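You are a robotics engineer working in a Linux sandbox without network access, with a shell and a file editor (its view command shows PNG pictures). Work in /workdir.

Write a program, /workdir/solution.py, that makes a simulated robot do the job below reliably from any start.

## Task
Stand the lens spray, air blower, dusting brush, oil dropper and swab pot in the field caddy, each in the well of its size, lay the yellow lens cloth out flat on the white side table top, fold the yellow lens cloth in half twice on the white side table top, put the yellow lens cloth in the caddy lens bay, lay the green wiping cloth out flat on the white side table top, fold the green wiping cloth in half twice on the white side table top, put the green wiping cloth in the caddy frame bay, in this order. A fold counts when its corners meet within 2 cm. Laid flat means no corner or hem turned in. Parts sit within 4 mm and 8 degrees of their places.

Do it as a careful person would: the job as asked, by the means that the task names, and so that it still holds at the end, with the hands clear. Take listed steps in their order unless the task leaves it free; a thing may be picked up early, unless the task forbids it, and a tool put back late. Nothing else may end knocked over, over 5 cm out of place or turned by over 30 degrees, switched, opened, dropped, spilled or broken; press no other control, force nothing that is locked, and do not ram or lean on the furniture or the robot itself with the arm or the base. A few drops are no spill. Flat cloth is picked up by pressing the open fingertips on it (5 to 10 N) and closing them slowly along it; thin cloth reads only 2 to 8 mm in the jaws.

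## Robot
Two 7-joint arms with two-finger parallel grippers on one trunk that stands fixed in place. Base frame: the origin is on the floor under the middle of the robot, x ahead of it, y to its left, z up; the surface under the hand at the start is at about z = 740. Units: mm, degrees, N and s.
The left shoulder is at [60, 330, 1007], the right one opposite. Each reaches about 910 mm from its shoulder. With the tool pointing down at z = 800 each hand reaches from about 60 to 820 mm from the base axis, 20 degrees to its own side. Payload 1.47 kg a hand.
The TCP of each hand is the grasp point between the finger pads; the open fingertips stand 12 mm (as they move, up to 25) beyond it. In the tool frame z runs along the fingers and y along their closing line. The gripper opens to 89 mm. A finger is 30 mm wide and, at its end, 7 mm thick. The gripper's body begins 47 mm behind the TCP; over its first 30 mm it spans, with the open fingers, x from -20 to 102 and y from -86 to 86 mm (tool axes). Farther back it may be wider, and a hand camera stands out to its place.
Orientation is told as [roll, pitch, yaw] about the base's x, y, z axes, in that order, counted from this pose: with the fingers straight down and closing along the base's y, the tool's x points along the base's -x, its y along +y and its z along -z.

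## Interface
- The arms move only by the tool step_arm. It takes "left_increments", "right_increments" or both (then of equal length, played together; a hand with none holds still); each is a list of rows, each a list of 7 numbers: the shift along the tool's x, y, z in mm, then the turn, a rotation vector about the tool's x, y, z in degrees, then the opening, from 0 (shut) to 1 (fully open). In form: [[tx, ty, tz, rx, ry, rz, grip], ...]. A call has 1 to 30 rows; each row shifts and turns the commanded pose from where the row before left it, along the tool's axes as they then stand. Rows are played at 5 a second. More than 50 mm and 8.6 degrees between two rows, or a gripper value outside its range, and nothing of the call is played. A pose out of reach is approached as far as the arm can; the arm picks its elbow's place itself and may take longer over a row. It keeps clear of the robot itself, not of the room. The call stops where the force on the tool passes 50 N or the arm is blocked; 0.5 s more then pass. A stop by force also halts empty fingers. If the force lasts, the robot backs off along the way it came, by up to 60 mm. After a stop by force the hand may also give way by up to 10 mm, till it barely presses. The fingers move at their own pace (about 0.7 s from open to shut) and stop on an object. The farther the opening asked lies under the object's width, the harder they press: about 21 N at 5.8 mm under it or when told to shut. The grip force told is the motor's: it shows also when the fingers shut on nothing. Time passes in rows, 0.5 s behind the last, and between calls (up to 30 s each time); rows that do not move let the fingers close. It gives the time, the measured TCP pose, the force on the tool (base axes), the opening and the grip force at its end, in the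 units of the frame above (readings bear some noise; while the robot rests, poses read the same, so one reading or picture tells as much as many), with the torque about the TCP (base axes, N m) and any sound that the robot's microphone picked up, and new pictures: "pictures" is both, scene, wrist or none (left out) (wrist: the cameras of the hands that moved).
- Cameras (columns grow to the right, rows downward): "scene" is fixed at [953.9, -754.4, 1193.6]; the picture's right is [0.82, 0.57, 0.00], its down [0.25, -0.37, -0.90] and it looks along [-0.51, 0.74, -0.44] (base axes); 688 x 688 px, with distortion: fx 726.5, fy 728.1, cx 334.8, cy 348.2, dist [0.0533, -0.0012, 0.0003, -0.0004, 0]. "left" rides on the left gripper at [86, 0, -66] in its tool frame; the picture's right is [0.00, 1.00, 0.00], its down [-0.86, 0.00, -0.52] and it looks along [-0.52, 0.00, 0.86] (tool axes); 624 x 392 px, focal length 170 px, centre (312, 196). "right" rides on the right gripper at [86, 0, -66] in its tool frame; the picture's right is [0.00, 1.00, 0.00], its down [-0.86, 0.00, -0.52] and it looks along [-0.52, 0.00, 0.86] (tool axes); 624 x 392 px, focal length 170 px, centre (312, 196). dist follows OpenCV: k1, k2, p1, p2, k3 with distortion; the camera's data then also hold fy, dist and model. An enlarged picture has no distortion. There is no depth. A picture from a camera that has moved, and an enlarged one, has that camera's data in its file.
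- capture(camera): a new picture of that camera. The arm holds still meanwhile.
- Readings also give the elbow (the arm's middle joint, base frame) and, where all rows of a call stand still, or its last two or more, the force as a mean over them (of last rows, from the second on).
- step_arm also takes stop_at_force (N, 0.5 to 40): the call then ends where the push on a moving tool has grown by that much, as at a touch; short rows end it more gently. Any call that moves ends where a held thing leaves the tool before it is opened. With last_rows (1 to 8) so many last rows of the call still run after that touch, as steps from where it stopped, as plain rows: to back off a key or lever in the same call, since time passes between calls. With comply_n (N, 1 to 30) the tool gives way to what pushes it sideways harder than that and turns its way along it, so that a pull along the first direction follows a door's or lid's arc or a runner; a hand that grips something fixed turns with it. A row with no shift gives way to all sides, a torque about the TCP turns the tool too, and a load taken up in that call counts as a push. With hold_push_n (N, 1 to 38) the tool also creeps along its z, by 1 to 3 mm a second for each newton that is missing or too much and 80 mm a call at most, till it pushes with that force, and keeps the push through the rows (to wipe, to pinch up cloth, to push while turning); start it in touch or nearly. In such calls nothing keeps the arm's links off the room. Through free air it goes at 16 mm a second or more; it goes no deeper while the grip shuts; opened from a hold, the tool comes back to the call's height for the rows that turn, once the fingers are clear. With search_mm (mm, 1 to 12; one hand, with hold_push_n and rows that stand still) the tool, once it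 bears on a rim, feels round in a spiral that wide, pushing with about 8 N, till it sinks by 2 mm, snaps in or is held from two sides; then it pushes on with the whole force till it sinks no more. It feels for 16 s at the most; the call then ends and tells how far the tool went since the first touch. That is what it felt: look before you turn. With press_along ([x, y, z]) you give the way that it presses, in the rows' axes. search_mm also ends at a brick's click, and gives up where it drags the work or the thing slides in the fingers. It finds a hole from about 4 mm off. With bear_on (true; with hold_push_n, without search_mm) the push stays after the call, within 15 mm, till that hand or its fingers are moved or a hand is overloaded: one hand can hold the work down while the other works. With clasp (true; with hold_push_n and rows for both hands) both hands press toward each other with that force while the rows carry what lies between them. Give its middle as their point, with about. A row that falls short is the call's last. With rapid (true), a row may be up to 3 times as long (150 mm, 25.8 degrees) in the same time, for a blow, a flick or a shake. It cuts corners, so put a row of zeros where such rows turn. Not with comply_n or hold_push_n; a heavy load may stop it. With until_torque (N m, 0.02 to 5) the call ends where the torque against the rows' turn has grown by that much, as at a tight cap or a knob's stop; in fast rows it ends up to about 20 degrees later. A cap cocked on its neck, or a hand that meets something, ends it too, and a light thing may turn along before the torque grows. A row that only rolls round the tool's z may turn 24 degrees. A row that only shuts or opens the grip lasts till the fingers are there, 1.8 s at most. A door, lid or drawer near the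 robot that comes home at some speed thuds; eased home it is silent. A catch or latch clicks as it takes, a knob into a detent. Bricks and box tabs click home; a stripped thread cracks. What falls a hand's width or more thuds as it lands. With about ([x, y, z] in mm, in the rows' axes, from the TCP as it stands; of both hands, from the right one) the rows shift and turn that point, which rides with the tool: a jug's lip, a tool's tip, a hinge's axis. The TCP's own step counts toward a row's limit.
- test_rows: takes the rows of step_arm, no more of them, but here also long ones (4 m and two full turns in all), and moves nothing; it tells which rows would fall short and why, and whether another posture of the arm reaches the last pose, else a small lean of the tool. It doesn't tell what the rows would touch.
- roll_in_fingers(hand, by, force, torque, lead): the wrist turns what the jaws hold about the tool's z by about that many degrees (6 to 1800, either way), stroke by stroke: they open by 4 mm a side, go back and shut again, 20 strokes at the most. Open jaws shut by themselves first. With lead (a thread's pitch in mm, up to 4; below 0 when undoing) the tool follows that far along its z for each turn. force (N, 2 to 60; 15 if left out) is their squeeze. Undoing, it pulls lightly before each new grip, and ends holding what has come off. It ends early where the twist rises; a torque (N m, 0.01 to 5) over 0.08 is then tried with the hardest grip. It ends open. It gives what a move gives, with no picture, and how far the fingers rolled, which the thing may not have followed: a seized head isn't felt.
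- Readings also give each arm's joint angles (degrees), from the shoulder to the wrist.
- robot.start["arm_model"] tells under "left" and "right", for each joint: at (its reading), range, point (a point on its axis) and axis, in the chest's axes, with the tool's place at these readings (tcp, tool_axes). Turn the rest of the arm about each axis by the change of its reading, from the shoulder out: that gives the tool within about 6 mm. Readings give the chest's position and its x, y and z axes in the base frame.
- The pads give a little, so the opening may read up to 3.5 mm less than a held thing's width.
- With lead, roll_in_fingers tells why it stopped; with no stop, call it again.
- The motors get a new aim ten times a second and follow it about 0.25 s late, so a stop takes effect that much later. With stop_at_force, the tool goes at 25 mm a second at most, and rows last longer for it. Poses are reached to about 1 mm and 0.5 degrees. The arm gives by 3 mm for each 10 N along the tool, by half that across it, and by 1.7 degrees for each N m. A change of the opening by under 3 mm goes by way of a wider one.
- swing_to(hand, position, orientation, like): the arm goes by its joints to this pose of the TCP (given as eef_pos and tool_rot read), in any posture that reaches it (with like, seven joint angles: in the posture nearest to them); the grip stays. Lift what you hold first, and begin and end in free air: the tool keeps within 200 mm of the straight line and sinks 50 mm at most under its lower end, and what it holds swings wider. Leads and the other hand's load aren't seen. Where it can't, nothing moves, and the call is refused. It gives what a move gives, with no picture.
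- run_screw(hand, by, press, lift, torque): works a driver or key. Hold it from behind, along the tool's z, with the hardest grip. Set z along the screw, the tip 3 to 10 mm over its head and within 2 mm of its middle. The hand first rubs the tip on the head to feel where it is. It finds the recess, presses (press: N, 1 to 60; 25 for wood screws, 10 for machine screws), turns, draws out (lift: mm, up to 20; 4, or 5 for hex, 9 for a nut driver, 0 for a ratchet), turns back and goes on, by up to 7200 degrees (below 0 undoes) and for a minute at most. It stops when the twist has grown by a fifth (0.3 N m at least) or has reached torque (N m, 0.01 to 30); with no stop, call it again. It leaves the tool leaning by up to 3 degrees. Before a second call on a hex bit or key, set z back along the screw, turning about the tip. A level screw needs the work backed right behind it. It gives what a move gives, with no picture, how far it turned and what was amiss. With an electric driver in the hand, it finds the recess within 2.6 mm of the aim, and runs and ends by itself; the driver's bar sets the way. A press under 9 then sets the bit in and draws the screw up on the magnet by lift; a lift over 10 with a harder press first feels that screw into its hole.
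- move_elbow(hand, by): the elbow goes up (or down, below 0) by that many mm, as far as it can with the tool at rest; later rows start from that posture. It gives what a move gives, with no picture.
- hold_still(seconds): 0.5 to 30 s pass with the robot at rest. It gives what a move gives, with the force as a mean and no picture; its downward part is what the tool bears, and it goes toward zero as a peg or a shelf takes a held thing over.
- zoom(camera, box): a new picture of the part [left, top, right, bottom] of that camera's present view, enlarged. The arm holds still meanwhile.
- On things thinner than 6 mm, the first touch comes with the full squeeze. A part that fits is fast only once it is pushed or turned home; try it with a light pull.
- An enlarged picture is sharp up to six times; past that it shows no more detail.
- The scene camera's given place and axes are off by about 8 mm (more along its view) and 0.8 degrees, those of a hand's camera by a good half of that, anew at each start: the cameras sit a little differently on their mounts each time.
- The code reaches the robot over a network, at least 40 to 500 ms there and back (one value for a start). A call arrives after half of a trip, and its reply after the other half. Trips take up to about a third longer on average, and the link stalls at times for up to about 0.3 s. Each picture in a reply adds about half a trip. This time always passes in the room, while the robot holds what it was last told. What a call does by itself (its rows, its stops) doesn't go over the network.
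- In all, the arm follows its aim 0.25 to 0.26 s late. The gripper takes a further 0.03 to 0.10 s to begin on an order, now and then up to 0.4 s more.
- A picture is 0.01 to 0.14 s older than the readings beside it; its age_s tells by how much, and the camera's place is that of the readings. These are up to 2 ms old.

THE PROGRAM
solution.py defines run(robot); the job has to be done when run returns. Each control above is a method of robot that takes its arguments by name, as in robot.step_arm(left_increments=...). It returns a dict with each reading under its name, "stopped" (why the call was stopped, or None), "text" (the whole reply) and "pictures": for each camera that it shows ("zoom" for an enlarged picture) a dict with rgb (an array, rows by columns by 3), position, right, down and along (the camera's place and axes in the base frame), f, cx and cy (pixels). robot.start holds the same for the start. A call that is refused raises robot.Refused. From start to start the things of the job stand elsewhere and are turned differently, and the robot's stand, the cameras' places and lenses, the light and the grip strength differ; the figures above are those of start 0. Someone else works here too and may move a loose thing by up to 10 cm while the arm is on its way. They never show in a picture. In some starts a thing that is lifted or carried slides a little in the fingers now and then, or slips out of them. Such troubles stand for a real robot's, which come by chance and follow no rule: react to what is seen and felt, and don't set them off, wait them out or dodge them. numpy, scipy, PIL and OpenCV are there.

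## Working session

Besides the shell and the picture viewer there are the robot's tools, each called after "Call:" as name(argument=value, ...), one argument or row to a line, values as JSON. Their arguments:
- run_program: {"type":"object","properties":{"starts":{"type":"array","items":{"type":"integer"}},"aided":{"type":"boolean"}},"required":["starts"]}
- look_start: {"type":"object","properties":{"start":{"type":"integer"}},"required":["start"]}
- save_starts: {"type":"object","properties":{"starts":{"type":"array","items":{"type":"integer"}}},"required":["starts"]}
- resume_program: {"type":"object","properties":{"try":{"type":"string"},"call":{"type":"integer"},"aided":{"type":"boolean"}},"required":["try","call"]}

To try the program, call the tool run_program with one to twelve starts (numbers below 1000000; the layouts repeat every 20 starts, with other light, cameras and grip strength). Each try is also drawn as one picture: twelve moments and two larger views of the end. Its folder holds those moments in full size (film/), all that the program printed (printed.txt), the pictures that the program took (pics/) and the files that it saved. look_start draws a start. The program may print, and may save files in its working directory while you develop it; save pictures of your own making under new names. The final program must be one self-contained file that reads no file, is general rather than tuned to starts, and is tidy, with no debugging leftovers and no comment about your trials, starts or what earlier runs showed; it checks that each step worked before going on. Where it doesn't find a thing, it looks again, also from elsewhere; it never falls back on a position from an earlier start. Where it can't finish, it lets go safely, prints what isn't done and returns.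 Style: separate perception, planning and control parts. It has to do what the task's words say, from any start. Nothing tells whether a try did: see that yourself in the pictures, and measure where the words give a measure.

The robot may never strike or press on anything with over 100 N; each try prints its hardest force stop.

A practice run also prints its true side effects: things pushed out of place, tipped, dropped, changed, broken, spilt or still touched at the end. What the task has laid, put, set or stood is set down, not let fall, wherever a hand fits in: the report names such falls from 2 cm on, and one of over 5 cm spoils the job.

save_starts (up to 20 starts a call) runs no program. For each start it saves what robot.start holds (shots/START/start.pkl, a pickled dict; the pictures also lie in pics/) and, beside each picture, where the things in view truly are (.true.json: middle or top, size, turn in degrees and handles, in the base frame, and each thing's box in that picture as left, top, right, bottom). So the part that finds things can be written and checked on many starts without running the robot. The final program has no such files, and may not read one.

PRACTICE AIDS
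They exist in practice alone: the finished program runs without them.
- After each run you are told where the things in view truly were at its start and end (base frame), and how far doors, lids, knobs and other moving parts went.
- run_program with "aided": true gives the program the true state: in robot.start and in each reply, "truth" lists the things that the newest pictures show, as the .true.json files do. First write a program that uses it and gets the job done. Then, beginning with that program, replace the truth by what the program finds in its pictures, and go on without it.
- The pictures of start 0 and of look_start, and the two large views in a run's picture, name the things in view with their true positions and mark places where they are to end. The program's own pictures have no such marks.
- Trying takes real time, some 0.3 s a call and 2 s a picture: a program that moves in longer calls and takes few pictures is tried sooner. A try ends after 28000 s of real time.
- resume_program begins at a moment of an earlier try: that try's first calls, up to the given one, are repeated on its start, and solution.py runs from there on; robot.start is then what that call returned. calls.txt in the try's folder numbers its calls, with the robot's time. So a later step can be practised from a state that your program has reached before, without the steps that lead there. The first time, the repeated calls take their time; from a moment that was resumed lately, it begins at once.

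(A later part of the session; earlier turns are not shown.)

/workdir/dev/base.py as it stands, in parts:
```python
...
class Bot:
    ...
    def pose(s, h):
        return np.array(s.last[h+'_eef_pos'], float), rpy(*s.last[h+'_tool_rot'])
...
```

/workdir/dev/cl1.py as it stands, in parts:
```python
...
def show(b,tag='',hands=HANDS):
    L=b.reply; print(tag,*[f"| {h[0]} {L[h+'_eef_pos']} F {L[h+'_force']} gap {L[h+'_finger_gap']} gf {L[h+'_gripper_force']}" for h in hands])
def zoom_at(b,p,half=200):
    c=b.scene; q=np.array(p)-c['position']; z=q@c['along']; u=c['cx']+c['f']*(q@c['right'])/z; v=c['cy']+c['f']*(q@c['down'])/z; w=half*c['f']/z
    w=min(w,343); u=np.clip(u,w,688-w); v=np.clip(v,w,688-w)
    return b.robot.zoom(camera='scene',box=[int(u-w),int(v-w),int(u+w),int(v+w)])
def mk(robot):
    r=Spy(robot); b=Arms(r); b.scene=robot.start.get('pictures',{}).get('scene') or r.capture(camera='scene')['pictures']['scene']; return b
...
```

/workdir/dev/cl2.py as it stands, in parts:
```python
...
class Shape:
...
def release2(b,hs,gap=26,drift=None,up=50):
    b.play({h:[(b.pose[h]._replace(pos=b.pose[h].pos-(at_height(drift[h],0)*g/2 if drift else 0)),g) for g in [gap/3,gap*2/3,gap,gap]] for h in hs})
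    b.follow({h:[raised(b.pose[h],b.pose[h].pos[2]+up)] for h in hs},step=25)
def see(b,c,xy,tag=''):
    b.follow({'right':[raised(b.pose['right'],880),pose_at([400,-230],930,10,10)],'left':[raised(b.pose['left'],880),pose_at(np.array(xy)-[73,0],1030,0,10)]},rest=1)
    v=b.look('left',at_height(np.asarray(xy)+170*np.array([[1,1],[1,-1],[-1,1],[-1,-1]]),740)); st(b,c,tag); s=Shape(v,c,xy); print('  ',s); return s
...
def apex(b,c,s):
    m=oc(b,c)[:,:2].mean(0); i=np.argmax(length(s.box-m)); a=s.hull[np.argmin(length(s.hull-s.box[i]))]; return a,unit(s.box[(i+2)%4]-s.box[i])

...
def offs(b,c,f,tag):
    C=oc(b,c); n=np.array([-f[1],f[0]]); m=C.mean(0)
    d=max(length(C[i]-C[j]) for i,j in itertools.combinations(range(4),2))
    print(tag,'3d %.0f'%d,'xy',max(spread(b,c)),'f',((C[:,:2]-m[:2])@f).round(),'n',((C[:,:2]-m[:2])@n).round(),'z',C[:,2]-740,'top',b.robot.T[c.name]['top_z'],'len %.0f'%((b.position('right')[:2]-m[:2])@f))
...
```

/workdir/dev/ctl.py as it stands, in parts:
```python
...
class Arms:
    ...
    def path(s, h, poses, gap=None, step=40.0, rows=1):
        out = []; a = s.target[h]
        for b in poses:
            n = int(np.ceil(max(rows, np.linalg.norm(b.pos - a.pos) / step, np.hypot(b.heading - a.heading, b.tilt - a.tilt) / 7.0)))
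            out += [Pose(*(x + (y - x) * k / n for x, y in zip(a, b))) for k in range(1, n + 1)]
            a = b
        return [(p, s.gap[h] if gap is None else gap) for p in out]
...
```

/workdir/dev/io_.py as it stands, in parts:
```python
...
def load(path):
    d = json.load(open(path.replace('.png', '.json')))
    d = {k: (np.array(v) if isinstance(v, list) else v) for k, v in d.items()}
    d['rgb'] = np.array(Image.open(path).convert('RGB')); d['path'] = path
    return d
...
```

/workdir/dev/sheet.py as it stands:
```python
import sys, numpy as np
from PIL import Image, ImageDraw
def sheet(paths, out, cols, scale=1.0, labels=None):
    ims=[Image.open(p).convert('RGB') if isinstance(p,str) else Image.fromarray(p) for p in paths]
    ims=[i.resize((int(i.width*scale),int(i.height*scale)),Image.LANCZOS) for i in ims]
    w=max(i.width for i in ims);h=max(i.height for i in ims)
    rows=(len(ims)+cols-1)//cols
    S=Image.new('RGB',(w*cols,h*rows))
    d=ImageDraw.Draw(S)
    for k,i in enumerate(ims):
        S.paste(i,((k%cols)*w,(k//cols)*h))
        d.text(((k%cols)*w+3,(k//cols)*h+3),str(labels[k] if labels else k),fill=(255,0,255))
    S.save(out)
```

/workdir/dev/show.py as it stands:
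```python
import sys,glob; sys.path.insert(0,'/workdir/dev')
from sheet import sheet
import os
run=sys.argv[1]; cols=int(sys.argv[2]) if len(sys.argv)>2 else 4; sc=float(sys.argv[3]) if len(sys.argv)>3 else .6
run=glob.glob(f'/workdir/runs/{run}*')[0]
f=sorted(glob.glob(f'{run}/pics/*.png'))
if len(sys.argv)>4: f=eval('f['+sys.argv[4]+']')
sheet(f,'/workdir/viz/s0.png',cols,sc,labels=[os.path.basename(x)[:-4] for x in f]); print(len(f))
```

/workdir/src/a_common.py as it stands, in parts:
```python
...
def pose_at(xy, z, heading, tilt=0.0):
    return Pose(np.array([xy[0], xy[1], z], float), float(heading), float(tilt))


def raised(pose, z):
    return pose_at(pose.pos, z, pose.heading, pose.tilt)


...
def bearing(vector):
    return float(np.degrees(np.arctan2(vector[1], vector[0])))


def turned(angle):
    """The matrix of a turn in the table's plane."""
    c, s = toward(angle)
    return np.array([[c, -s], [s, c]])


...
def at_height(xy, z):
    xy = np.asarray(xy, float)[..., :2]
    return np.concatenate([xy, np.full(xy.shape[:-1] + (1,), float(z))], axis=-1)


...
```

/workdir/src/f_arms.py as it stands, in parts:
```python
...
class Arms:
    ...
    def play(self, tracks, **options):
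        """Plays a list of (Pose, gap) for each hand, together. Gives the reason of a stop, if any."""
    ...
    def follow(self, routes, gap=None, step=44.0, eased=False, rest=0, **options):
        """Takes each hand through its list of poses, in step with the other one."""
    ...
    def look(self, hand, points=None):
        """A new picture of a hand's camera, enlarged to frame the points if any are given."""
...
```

Call:
resume_program(
  try="015_start5",
  call=156,
  aided=true,
)

```text
start 5: the program ran to its end; ended at 360 s after 37 calls; force stops 0; side effects: lens cloth is still touched; picture: runs/017_start5/film.png
truly, at the start (base frame, mm): dusting brush middle [407.0, 149.0, 785.0], turned 146.0 degrees; lens spray middle [452.0, 12.0, 790.0], turned 65.0 degrees; oil dropper middle [306.0, -47.0, 772.0], turned -72.0 degrees; air blower middle [540.0, 40.0, 799.0], turned -49.0 degrees; swab pot middle [361.0, 44.0, 780.0], turned 62.0 degrees; yellow lens cloth middle [417.0, 313.0, 755.0], its own corners [[340.0, 347.0, 741.0], [391.0, 320.0, 741.0], [497.0, 216.0, 741.0], [355.0, 313.0, 760.0]], 27% lying open; white side table top top [560.0, 98.0, 740.0], turned -90.0 degrees; caddy lens bay top [394.0, -177.0, 744.0], turned -90.0 degrees; green wiping cloth middle [565.0, 322.0, 757.0], its own corners [[598.0, 371.0, 741.0], [621.0, 303.0, 742.0], [605.0, 305.0, 780.0], [471.0, 347.0, 741.0]], 26% lying open; caddy frame bay top [559.0, -177.0, 744.0], turned -90.0 degrees; field caddy middle [538.0, -177.0, 757.0], turned -90.0 degrees; stub aerial middle [495.0, -349.0, 795.0], turned -90.0 degrees; stub aerial middle [495.0, -393.0, 795.0], turned -90.0 degrees; green key cap middle [333.0, -365.0, 775.0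], turned -90.0 degrees; round cell middle [435.0, -415.0, 781.0], turned -90.0 degrees; round cell middle [383.0, -415.0, 781.0], turned -90.0 degrees
truly, at the end (base frame, mm): dusting brush middle [665.0, -118.0, 789.0], turned 101.0 degrees; lens spray middle [665.0, -178.0, 793.0], turned 35.0 degrees; oil dropper middle [665.0, -237.0, 776.0], turned -111.0 degrees; air blower middle [729.0, -134.0, 803.0], turned -90.0 degrees; swab pot middle [729.0, -220.0, 784.0], turned 22.0 degrees; yellow lens cloth middle [396.0, 37.0, 748.0], its own corners [[471.0, 7.0, 741.0], [474.0, 7.0, 741.0], [459.0, 26.0, 740.0], [458.0, 30.0, 742.0]], 24% lying open; white side table top top [560.0, 98.0, 740.0], turned -90.0 degrees; caddy lens bay top [394.0, -177.0, 744.0], turned -90.0 degrees; green wiping cloth middle [565.0, 322.0, 757.0], its own corners [[598.0, 371.0, 741.0], [621.0, 303.0, 742.0], [605.0, 305.0, 780.0], [471.0, 347.0, 741.0]], 26% lying open; caddy frame bay top [559.0, -177.0, 744.0], turned -90.0 degrees; field caddy middle [538.0, -177.0, 757.0], turned -90.0 degrees; green key cap middle [333.0, -365.0, 775.0], turned -90.0 degrees; stub aerial middle [495.0, -349.0, 795.0], turned -90.0 degrees
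   > taken
fold2 t 284.3 real 4 open 0.27 top 767.0 [[374, 75, 742], [382, 74, 741], [374, 66, 754], [372, 76, 752]]
   area 16081 box [133. 129.] hull [[375, 64], [374, 75], [433, 164], [448, 172], [538, 101], [478, 0]]
closed | r [510.8, 94.2, 770.3] F [0.1, 0.6, 0.6] gap 2.5 gf 28.0
  hang 3d 36 xy 35 f [ 12.  15. -13. -13.] n [ -9. -10.  11.   7.] z [29. 30. 39. 32.] top 934.0 len -10
base 3d 27 xy 18 f [-3.  0.  5. -2.] n [-6. -8. 10.  4.] z [ 4.  3. 23. 17.] top 764.0 len 144
  hang 3d 28 xy 27 f [ -4. -12.   6.  10.] n [  9.   9. -10.  -8.] z [27. 26. 36. 32.] top 934.0 len -8
flip 3d 28 xy 27 f [-4. -4. 10. -1.] n [  9.  12. -12.  -8.] z [1. 1. 1. 1.] top 764.0 len 140
  hang 3d 26 xy 25 f [  6.  11.  -7. -11.] n [-8. -6.  8.  6.] z [30. 29. 34. 30.] top 936.0 len -12
base 3d 22 xy 17 f [-0.  0.  2. -2.] n [-8. -6.  9.  4.] z [ 4.  3. 17. 16.] top 764.0 len 145
  hang 3d 29 xy 27 f [ -8. -13.   9.  11.] n [ 10.   7. -10.  -7.] z [30. 27. 36. 30.] top 935.0 len 8
long flip 3d 29 xy 29 f [-4. -4. 11. -2.] n [ 10.  11. -14.  -6.] z [1. 2. 1. 1.] top 765.0 len 139
  hang 3d 25 xy 25 f [  4.  10.  -4. -10.] n [-9. -8.  9.  7.] z [29. 27. 33. 30.] top 934.0 len -11
fast 3d 20 xy 16 f [-1.  0.  1. -1.] n [-7. -5.  9.  4.] z [ 6.  4. 17. 18.] top 763.0 len 144
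  hang 3d 26 xy 24 f [ -6. -10.   6.  10.] n [ 10.   7. -11.  -7.] z [28. 25. 35. 31.] top 934.0 len -6
slow flip 3d 31 xy 30 f [-10. -10.   6.  14.] n [ 11.  10. -11.  -9.] z [1. 1. 1. 0.] top 763.0 len 130
  hang 3d 26 xy 25 f [  8.  11. -11.  -8.] n [-6. -8.  6.  8.] z [35. 35. 41. 43.] top 935.0 len -4
tilt+20 3d 22 xy 13 f [-3. -1.  2.  3.] n [-6. -6.  6.  6.] z [ 6.  5. 23. 20.] top 764.0 len 137
  hang 3d 31 xy 27 f [ -8. -14.  13.   9.] n [10.  2. -4. -9.] z [31. 28. 41. 44.] top 935.0 len -6
tilt-15 flip 3d 45 xy 45 f [-13. -17.  19.  11.] n [ 18.  12. -14. -15.] z [1. 1. 1. 1.] top 765.0 len 122
  hang 3d 37 xy 32 f [  8.  15. -15.  -8.] n [-11.  -7.   6.  11.] z [32. 27. 44. 44.] top 935.0 len 7
steep 3d 25 xy 19 f [-3. -4.  4.  3.] n [-10.  -3.   5.   9.] z [ 5.  5. 24. 19.] top 765.0 len 136
  hang 3d 30 xy 26 f [ -7. -12.  11.   9.] n [ 7.  7. -7. -8.] z [35. 33. 47. 42.] top 933.0 len 2
tilt+20 flip 3d 28 xy 28 f [-6. -8.  6.  8.] n [ 10.  10.  -8. -12.] z [1. 1. 0. 2.] top 764.0 len 126
```

```bash
cd /workdir; R=$(ls runs | tail -1); head -8 runs/$R/printed.txt | cut -c1-200; python3 dev/show.py $R 5 0.45 '2:'
```

```text
   > taken
fold2 t 284.3 real 4 open 0.27 top 767.0 [[374, 75, 742], [382, 74, 741], [374, 66, 754], [372, 76, 752]]
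   area 16081 box [133. 129.] hull [[375, 64], [374, 75], [433, 164], [448, 172], [538, 101], [478, 0]]
closed | r [510.8, 94.2, 770.3] F [0.1, 0.6, 0.6] gap 2.5 gf 28.0
  hang 3d 36 xy 35 f [ 12.  15. -13. -13.] n [ -9. -10.  11.   7.] z [29. 30. 39. 32.] top 934.0 len -10
base 3d 27 xy 18 f [-3.  0.  5. -2.] n [-6. -8. 10.  4.] z [ 4.  3. 23. 17.] top 764.0 len 144
  hang 3d 28 xy 27 f [ -4. -12.   6.  10.] n [  9.   9. -10.  -8.] z [27. 26. 36. 32.] top 934.0 len -8
flip 3d 28 xy 27 f [-4. -4. 10. -1.] n [  9.  12. -12.  -8.] z [1. 1. 1. 1.] top 764.0 len 140
11
```

View /workdir/viz/s0.png

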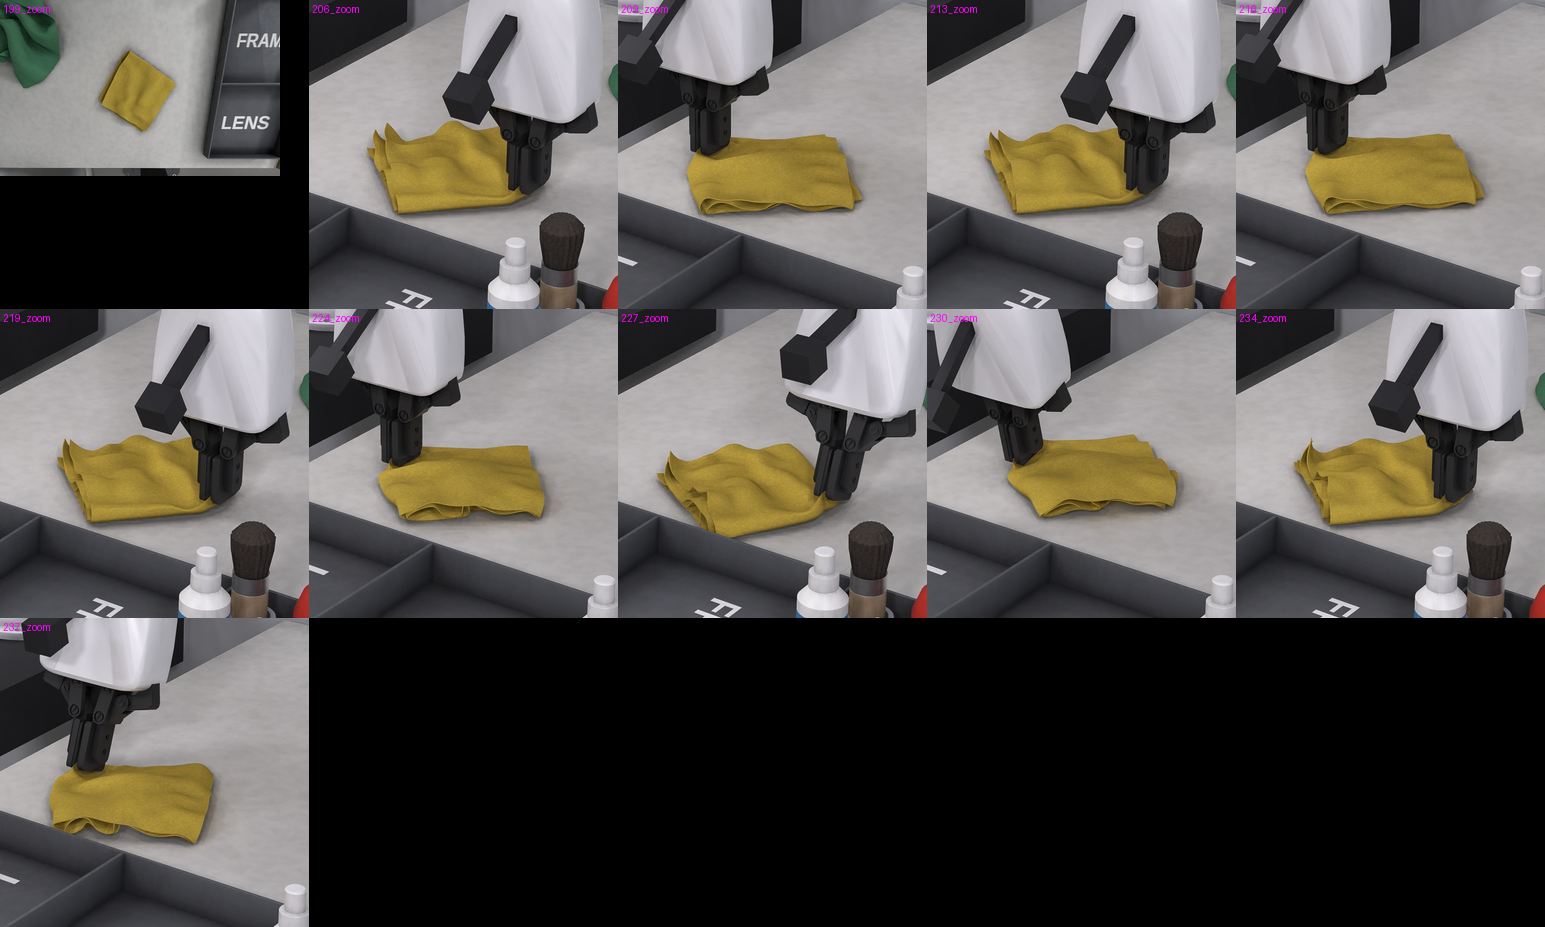

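```bash
cd /workdir; cat >> dev/cl2.py <<'EOF'

def grab2(b,c,s,phi=45,gap=40,inner=20,along=16,h='right',z=769,pin=1.,T=None,t0=0,pic=True):
    a,u=apex(b,c,s); w=turned(-phi)@u; e=turned(90)@w; H=bearing(-e); P=a+w*(inner-gap/2)+e*along; T=phi if T is None else T
    b.follow({h:[raised(b.pose[h],900),pose_at(P,850,H,t0),pose_at(P,z,H,t0)],'left':[pose_at([400,380],1000,0,10)]*3},gap=gap,rest=1)
    if pic: zoom_at(b,[*P,770],90)
    p=b.pose[h]; b.play({h:[(p._replace(pos=p.pos+pin*at_height(w,0)*(gap-max(g,4))/2),g) for g in [*np.linspace(gap,8,6)[1:],0,0,0,0]]}); show(b,'closed',[h])
    P=b.pose[h].pos[:2]; b.go(h,pose_at(P+u*40,850,H+(90-H)*.3,T*.6),pose_at(P+u*100,945,H+(90-H)*.7,T),eased=True); return T
def relay(b,c,T,name,h='right',step=40):
    f=np.array([1.,0]); E=np.array([530,70.]); path=[(200,920),(150,899),(20,786),(0,774)]
    b.go(h,pose_at(E-f*215,940,90,T),eased=True,rest=1); offs(b,c,f,'  hang'); zoom_at(b,[*E-f*215,850],130)
    b.go(h,*[pose_at(E-f*d,z,90,T) for d,z in path],eased=True,step=step); release2(b,[h],16); offs(b,c,f,name)
    zoom_at(b,[*E-f*60,770],120)
    b.follow({'right':[raised(b.pose['right'],860),pose_at([400,-200],900,60,10)],'left':[pose_at([367,76],1030,0,10)]*2},rest=1)
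    return Shape(b.look('left',at_height([[300,-70],[580,220]],740)),c,[440,76])
EOF
cat > solution.py <<'EOF'
import sys; sys.path.insert(0,'/workdir/dev')
from cl2 import *
def run(robot):
    b = mk(robot)
    s=see(b,Y,[440,76],'fold2')
    s=relay(b,Y,grab2(b,Y,s),'R1')
    s=relay(b,Y,grab2(b,Y,s,T=30),'R1 T30')
    s=relay(b,Y,grab2(b,Y,s,phi=60,T=45,along=18,inner=16),'R60')
EOF
```

```text
(no output)
```

Call:
resume_program(
  try="015_start5",
  call=156,
  aided=true,
)

```text
start 5: the program ran to its end; ended at 347 s after 39 calls; force stops 0; side effects: none; picture: runs/018_start5/film.png
truly, at the start (base frame, mm): dusting brush middle [407.0, 149.0, 785.0], turned 146.0 degrees; lens spray middle [452.0, 12.0, 790.0], turned 65.0 degrees; oil dropper middle [306.0, -47.0, 772.0], turned -72.0 degrees; air blower middle [540.0, 40.0, 799.0], turned -49.0 degrees; swab pot middle [361.0, 44.0, 780.0], turned 62.0 degrees; yellow lens cloth middle [417.0, 313.0, 755.0], its own corners [[340.0, 347.0, 741.0], [391.0, 320.0, 741.0], [497.0, 216.0, 741.0], [355.0, 313.0, 760.0]], 27% lying open; white side table top top [560.0, 98.0, 740.0], turned -90.0 degrees; caddy lens bay top [394.0, -177.0, 744.0], turned -90.0 degrees; green wiping cloth middle [565.0, 322.0, 757.0], its own corners [[598.0, 371.0, 741.0], [621.0, 303.0, 742.0], [605.0, 305.0, 780.0], [471.0, 347.0, 741.0]], 26% lying open; caddy frame bay top [559.0, -177.0, 744.0], turned -90.0 degrees; field caddy middle [538.0, -177.0, 757.0], turned -90.0 degrees; stub aerial middle [495.0, -349.0, 795.0], turned -90.0 degrees; stub aerial middle [495.0, -393.0, 795.0], turned -90.0 degrees; green key cap middle [333.0, -365.0, 775.0], turned -90.0 degrees; round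 cell middle [435.0, -415.0, 781.0], turned -90.0 degrees; round cell middle [383.0, -415.0, 781.0], turned -90.0 degrees
truly, at the end (base frame, mm): dusting brush middle [665.0, -118.0, 789.0], turned 101.0 degrees; lens spray middle [665.0, -178.0, 793.0], turned 35.0 degrees; oil dropper middle [665.0, -237.0, 776.0], turned -111.0 degrees; air blower middle [729.0, -134.0, 803.0], turned -90.0 degrees; swab pot middle [729.0, -220.0, 784.0], turned 22.0 degrees; yellow lens cloth middle [474.0, 87.0, 745.0], its own corners [[389.0, 75.0, 742.0], [401.0, 80.0, 740.0], [392.0, 59.0, 752.0], [389.0, 67.0, 751.0]], 27% lying open; white side table top top [560.0, 98.0, 740.0], turned -90.0 degrees; caddy lens bay top [394.0, -177.0, 744.0], turned -90.0 degrees; green wiping cloth middle [565.0, 322.0, 757.0], its own corners [[598.0, 371.0, 741.0], [621.0, 303.0, 742.0], [605.0, 305.0, 780.0], [471.0, 347.0, 741.0]], 26% lying open; caddy frame bay top [559.0, -177.0, 744.0], turned -90.0 degrees; stub aerial middle [495.0, -349.0, 795.0], turned -90.0 degrees; field caddy middle [538.0, -177.0, 757.0], turned -90.0 degrees; green key cap middle [333.0, -365.0, 775.0], turned -90.0 degrees; stub aerial middle [495.0, -393.0, 795.0], turned -90.0 degrees; round cell middle [383.0, -415.0, 781.0], turned -90.0 degrees; round cell middle [435.0, -415.0, 781.0], turned -90.0 degrees
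   > taken
fold2 t 284.3 real 5 open 0.27 top 767.0 [[374, 75, 742], [382, 74, 741], [374, 66, 754], [372, 76, 752]]
   area 16037 box [132. 130.] hull [[374, 64], [374, 76], [433, 163], [448, 172], [537, 103], [478, 1]]
closed | r [513.5, 100.1, 769.4] F [0.0, 0.4, 0.7] gap 2.9 gf 28.0
  hang 3d 29 xy 28 f [ 11.  13. -15. -10.] n [-0.  2. -5.  4.] z [29. 33. 31. 32.] top 945.0 len -3
R1 3d 21 xy 17 f [-2.  6. -2. -3.] n [  4.   5. -10.   1.] z [ 2.  1. 13. 12.] top 773.0 len 137
closed | r [533.4, 97.8, 768.1] F [-0.3, 0.7, -0.1] gap 2.9 gf 27.8
  hang 3d 27 xy 26 f [  8.  13. -11. -11.] n [ 4.  4. -8. -0.] z [25. 30. 31. 29.] top 938.0 len 3
R1 T30 3d 22 xy 17 f [-3.  5.  1. -2.] n [  2.   8. -10.  -0.] z [ 2.  1. 14. 12.] top 767.0 len 134
closed | r [527.1, 94.6, 768.6] F [-1.2, 0.4, 0.6] gap 2.8 gf 27.6
  hang 3d 32 xy 31 f [ 10.  14. -14. -10.] n [ 3.  6. -9. -1.] z [27. 33. 31. 30.] top 945.0 len 3
R60 3d 26 xy 22 f [-4.  8. -1. -4.] n [  5.  10. -11.  -3.] z [ 2.  0. 12. 11.] top 776.0 len 137
```

```bash
cd /workdir; R=$(ls runs | tail -1); python3 dev/show.py $R 4 0.5 '2:'
```

```text
13
```

View /workdir/viz/s0.png

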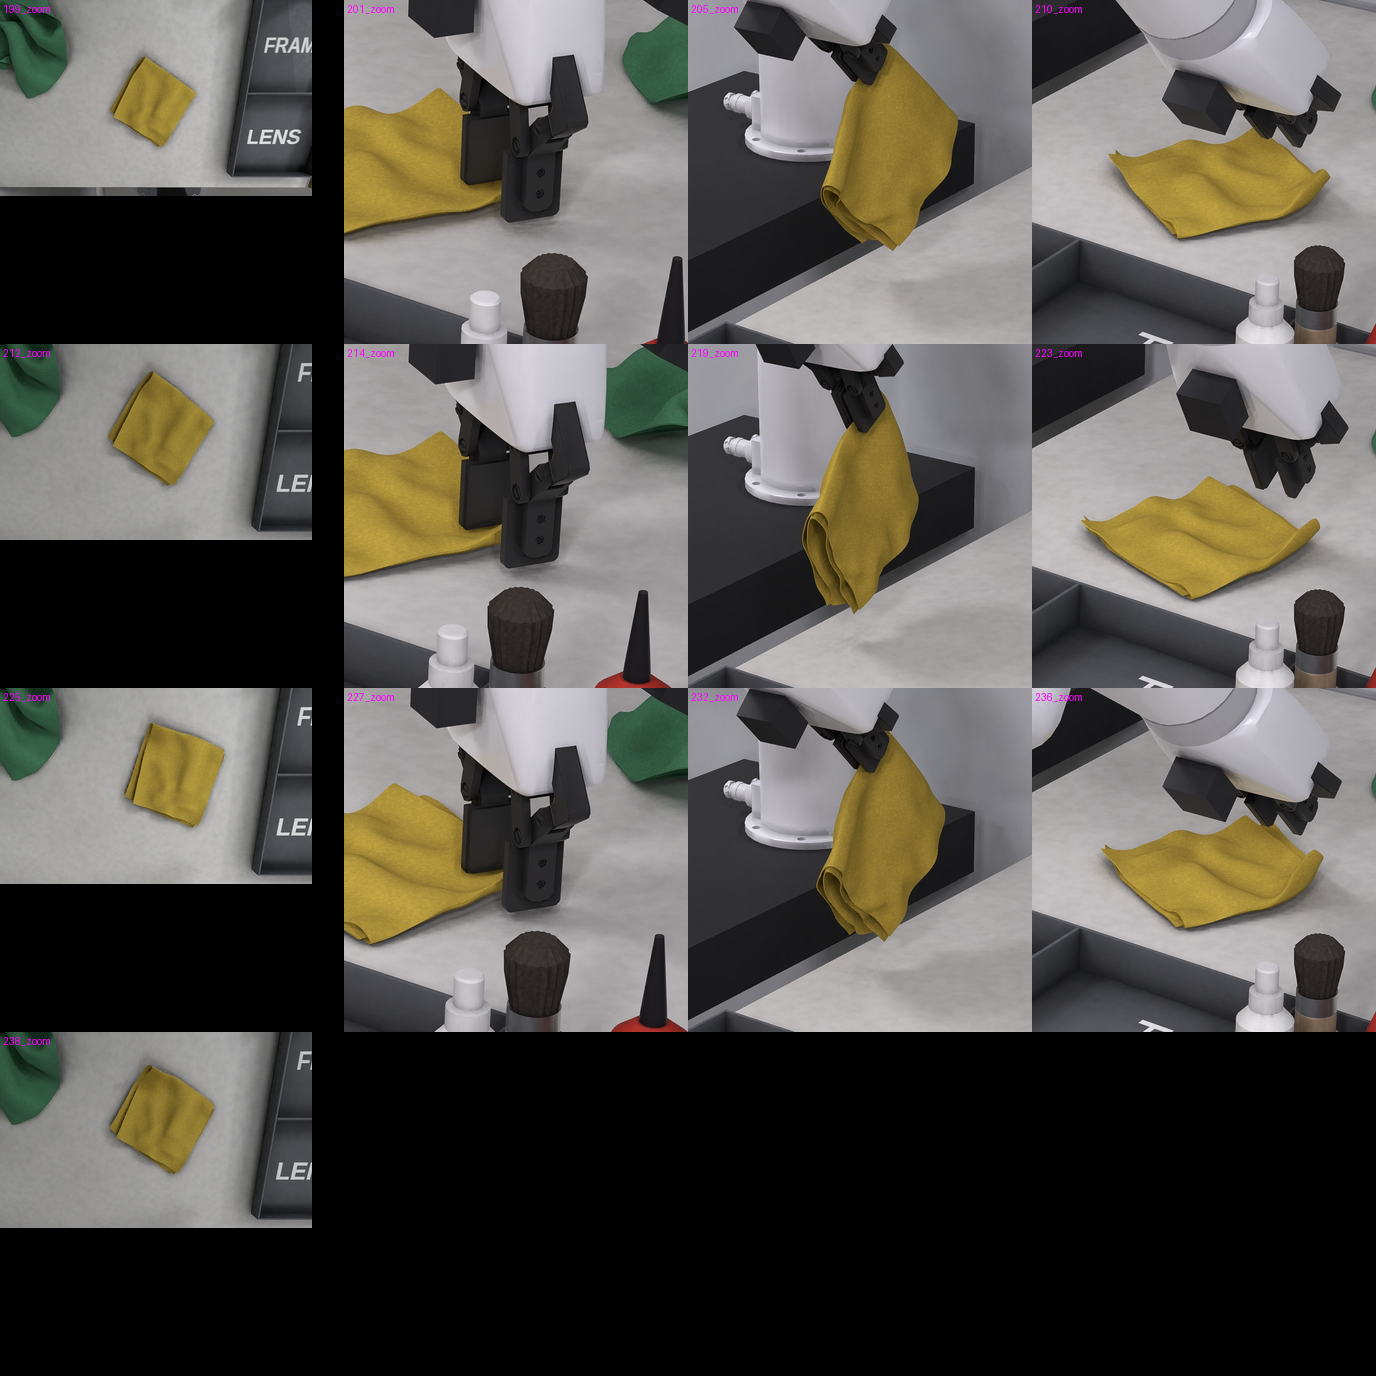

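```bash
cd /workdir; ls runs/004_start5/pics | grep png | tr '\n' ' '; echo; ls runs/003_start0/pics | grep png | tr '\n' ' '; cat runs/003_start0/solution.py | head -50; python3 - <<'EOF'
import sys,glob,os; sys.path.insert(0,'dev')
from sheet import sheet
f=sorted(glob.glob('runs/004*/pics/*right.png'))[:11]+sorted(glob.glob('runs/003_start0/pics/*zoom.png'))[:4]
sheet(f,'viz/s0.png',3,.85,labels=[os.path.basename(x)[:-4] for x in f]); print(len(f))
import pickle
for s in range(0,20,2):
    R=pickle.load(open(f'shots/{s}/start.pkl','rb')); print(s,R['left_eef_pos'],R['left_tool_rot'],R['right_eef_pos'],R['right_tool_rot'])
EOF
```

```text
000_left.png 000_right.png 000_scene.png 018_right.png 028_right.png 035_right.png 043_right.png 052_right.png 061_right.png 069_right.png 080_right.png 088_right.png 098_right.png 
000_left.png 000_right.png 000_scene.png 003_right.png 008_right.png 011_right.png 015_right.png 019_right.png 022_right.png 026_right.png 027_zoom.png 030_right.png 031_zoom.png 035_right.png 039_right.png 042_right.png 046_right.png 049_scene.png import sys; sys.path.insert(0,'/workdir/dev')
from base import *
def run(robot):
    b = Bot(robot); t0=time.time()
    tb = np.array(truth(robot.start,'white side table top')['top'])
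    def look(h,p,R):
        b.go(h,p,R); b.show(h,'arrive')
        b.last=robot.hold_still(seconds=0.5); b.show(h,'  rest')
        robot.capture(camera=h)
    o=tb*[1,1,0]
    look('right',o+[-150,-200,960],ori(180))
    b.play(right=[[0,0,0,0,0,0,1]]*2); b.show('right','zero rows')
    look('right',o+[-150,-200,960],ori(95))
    look('right',o+[-150,-200,960],ori(10))
    look('right',o+[-100,-250,930],ori(10,30))
    look('right',o+[-150,-300,930],ori(-80,0))
    look('right',o+[-150,-300,930],ori(-60,30))
    look('right',o+[100,-275,900],ori(10,30))
    robot.zoom(camera='right',box=[212,70,412,230])
    look('right',o+[140,-275,860],ori(10,30))
    robot.zoom(camera='right',box=[192,70,432,230])
    look('right',o+[140,-320,860],ori(40,35))
    look('right',o+[-50,-50,940],ori(40,30))
    look('right',o+[-100,-50,940],ori(90,30))
    look('right',o+[-100,-50,940],ori(0,30))
    print(b.last['text'])
    print(robot.test_rows(right_increments=[[300,0,200,0,0,0,1]])['text'])
    print(robot.test_rows(right_increments=[[30,0,20,0,0,0,1]]))
    sc=robot.capture(camera='scene')
    print(time.time()-t0)
13
0 [408.7, 343.9, 1050.9] [-0.1, -0.1, -0.1] [458.7, -61.9, 1045.5] [0.0, 0.0, 0.0]
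2 [536.1, 367.0, 1018.5] [-0.1, 0.0, -0.2] [447.8, -117.2, 1036.5] [0.0, 0.0, 0.0]
4 [437.0, 412.5, 992.0] [0.0, 0.0, 0.0] [510.4, 14.4, 997.3] [0.0, 0.0, -0.1]
6 [407.9, 429.7, 1087.7] [0.0, 0.0, 0.0] [459.2, -57.5, 1017.2] [0.0, 0.0, 0.0]
8 [420.1, 252.7, 1034.7] [0.0, 0.0, 0.0] [385.8, -68.5, 1079.0] [0.0, 0.0, 0.0]
10 [436.5, 406.6, 1047.9] [0.0, 0.0, 0.0] [460.5, -45.2, 990.3] [0.0, 0.0, 0.0]
12 [491.9, 364.5, 1040.5] [0.0, 0.0, -0.1] [457.4, -69.1, 1042.4] [0.0, 0.0, 0.0]
14 [470.8, 429.6, 1067.0] [0.0, 0.0, 0.0] [460.9, -40.9, 1003.8] [0.0, 0.0, 0.0]
16 [466.5, 439.0, 1074.7] [0.0, 0.0, -0.1] [460.0, -48.8, 1039.0] [0.0, 0.0, 0.0]
18 [432.1, 284.0, 1039.5] [0.0, 0.0, 0.0] [382.3, -84.6, 1062.9] [0.0, 0.0, 0.0]
```

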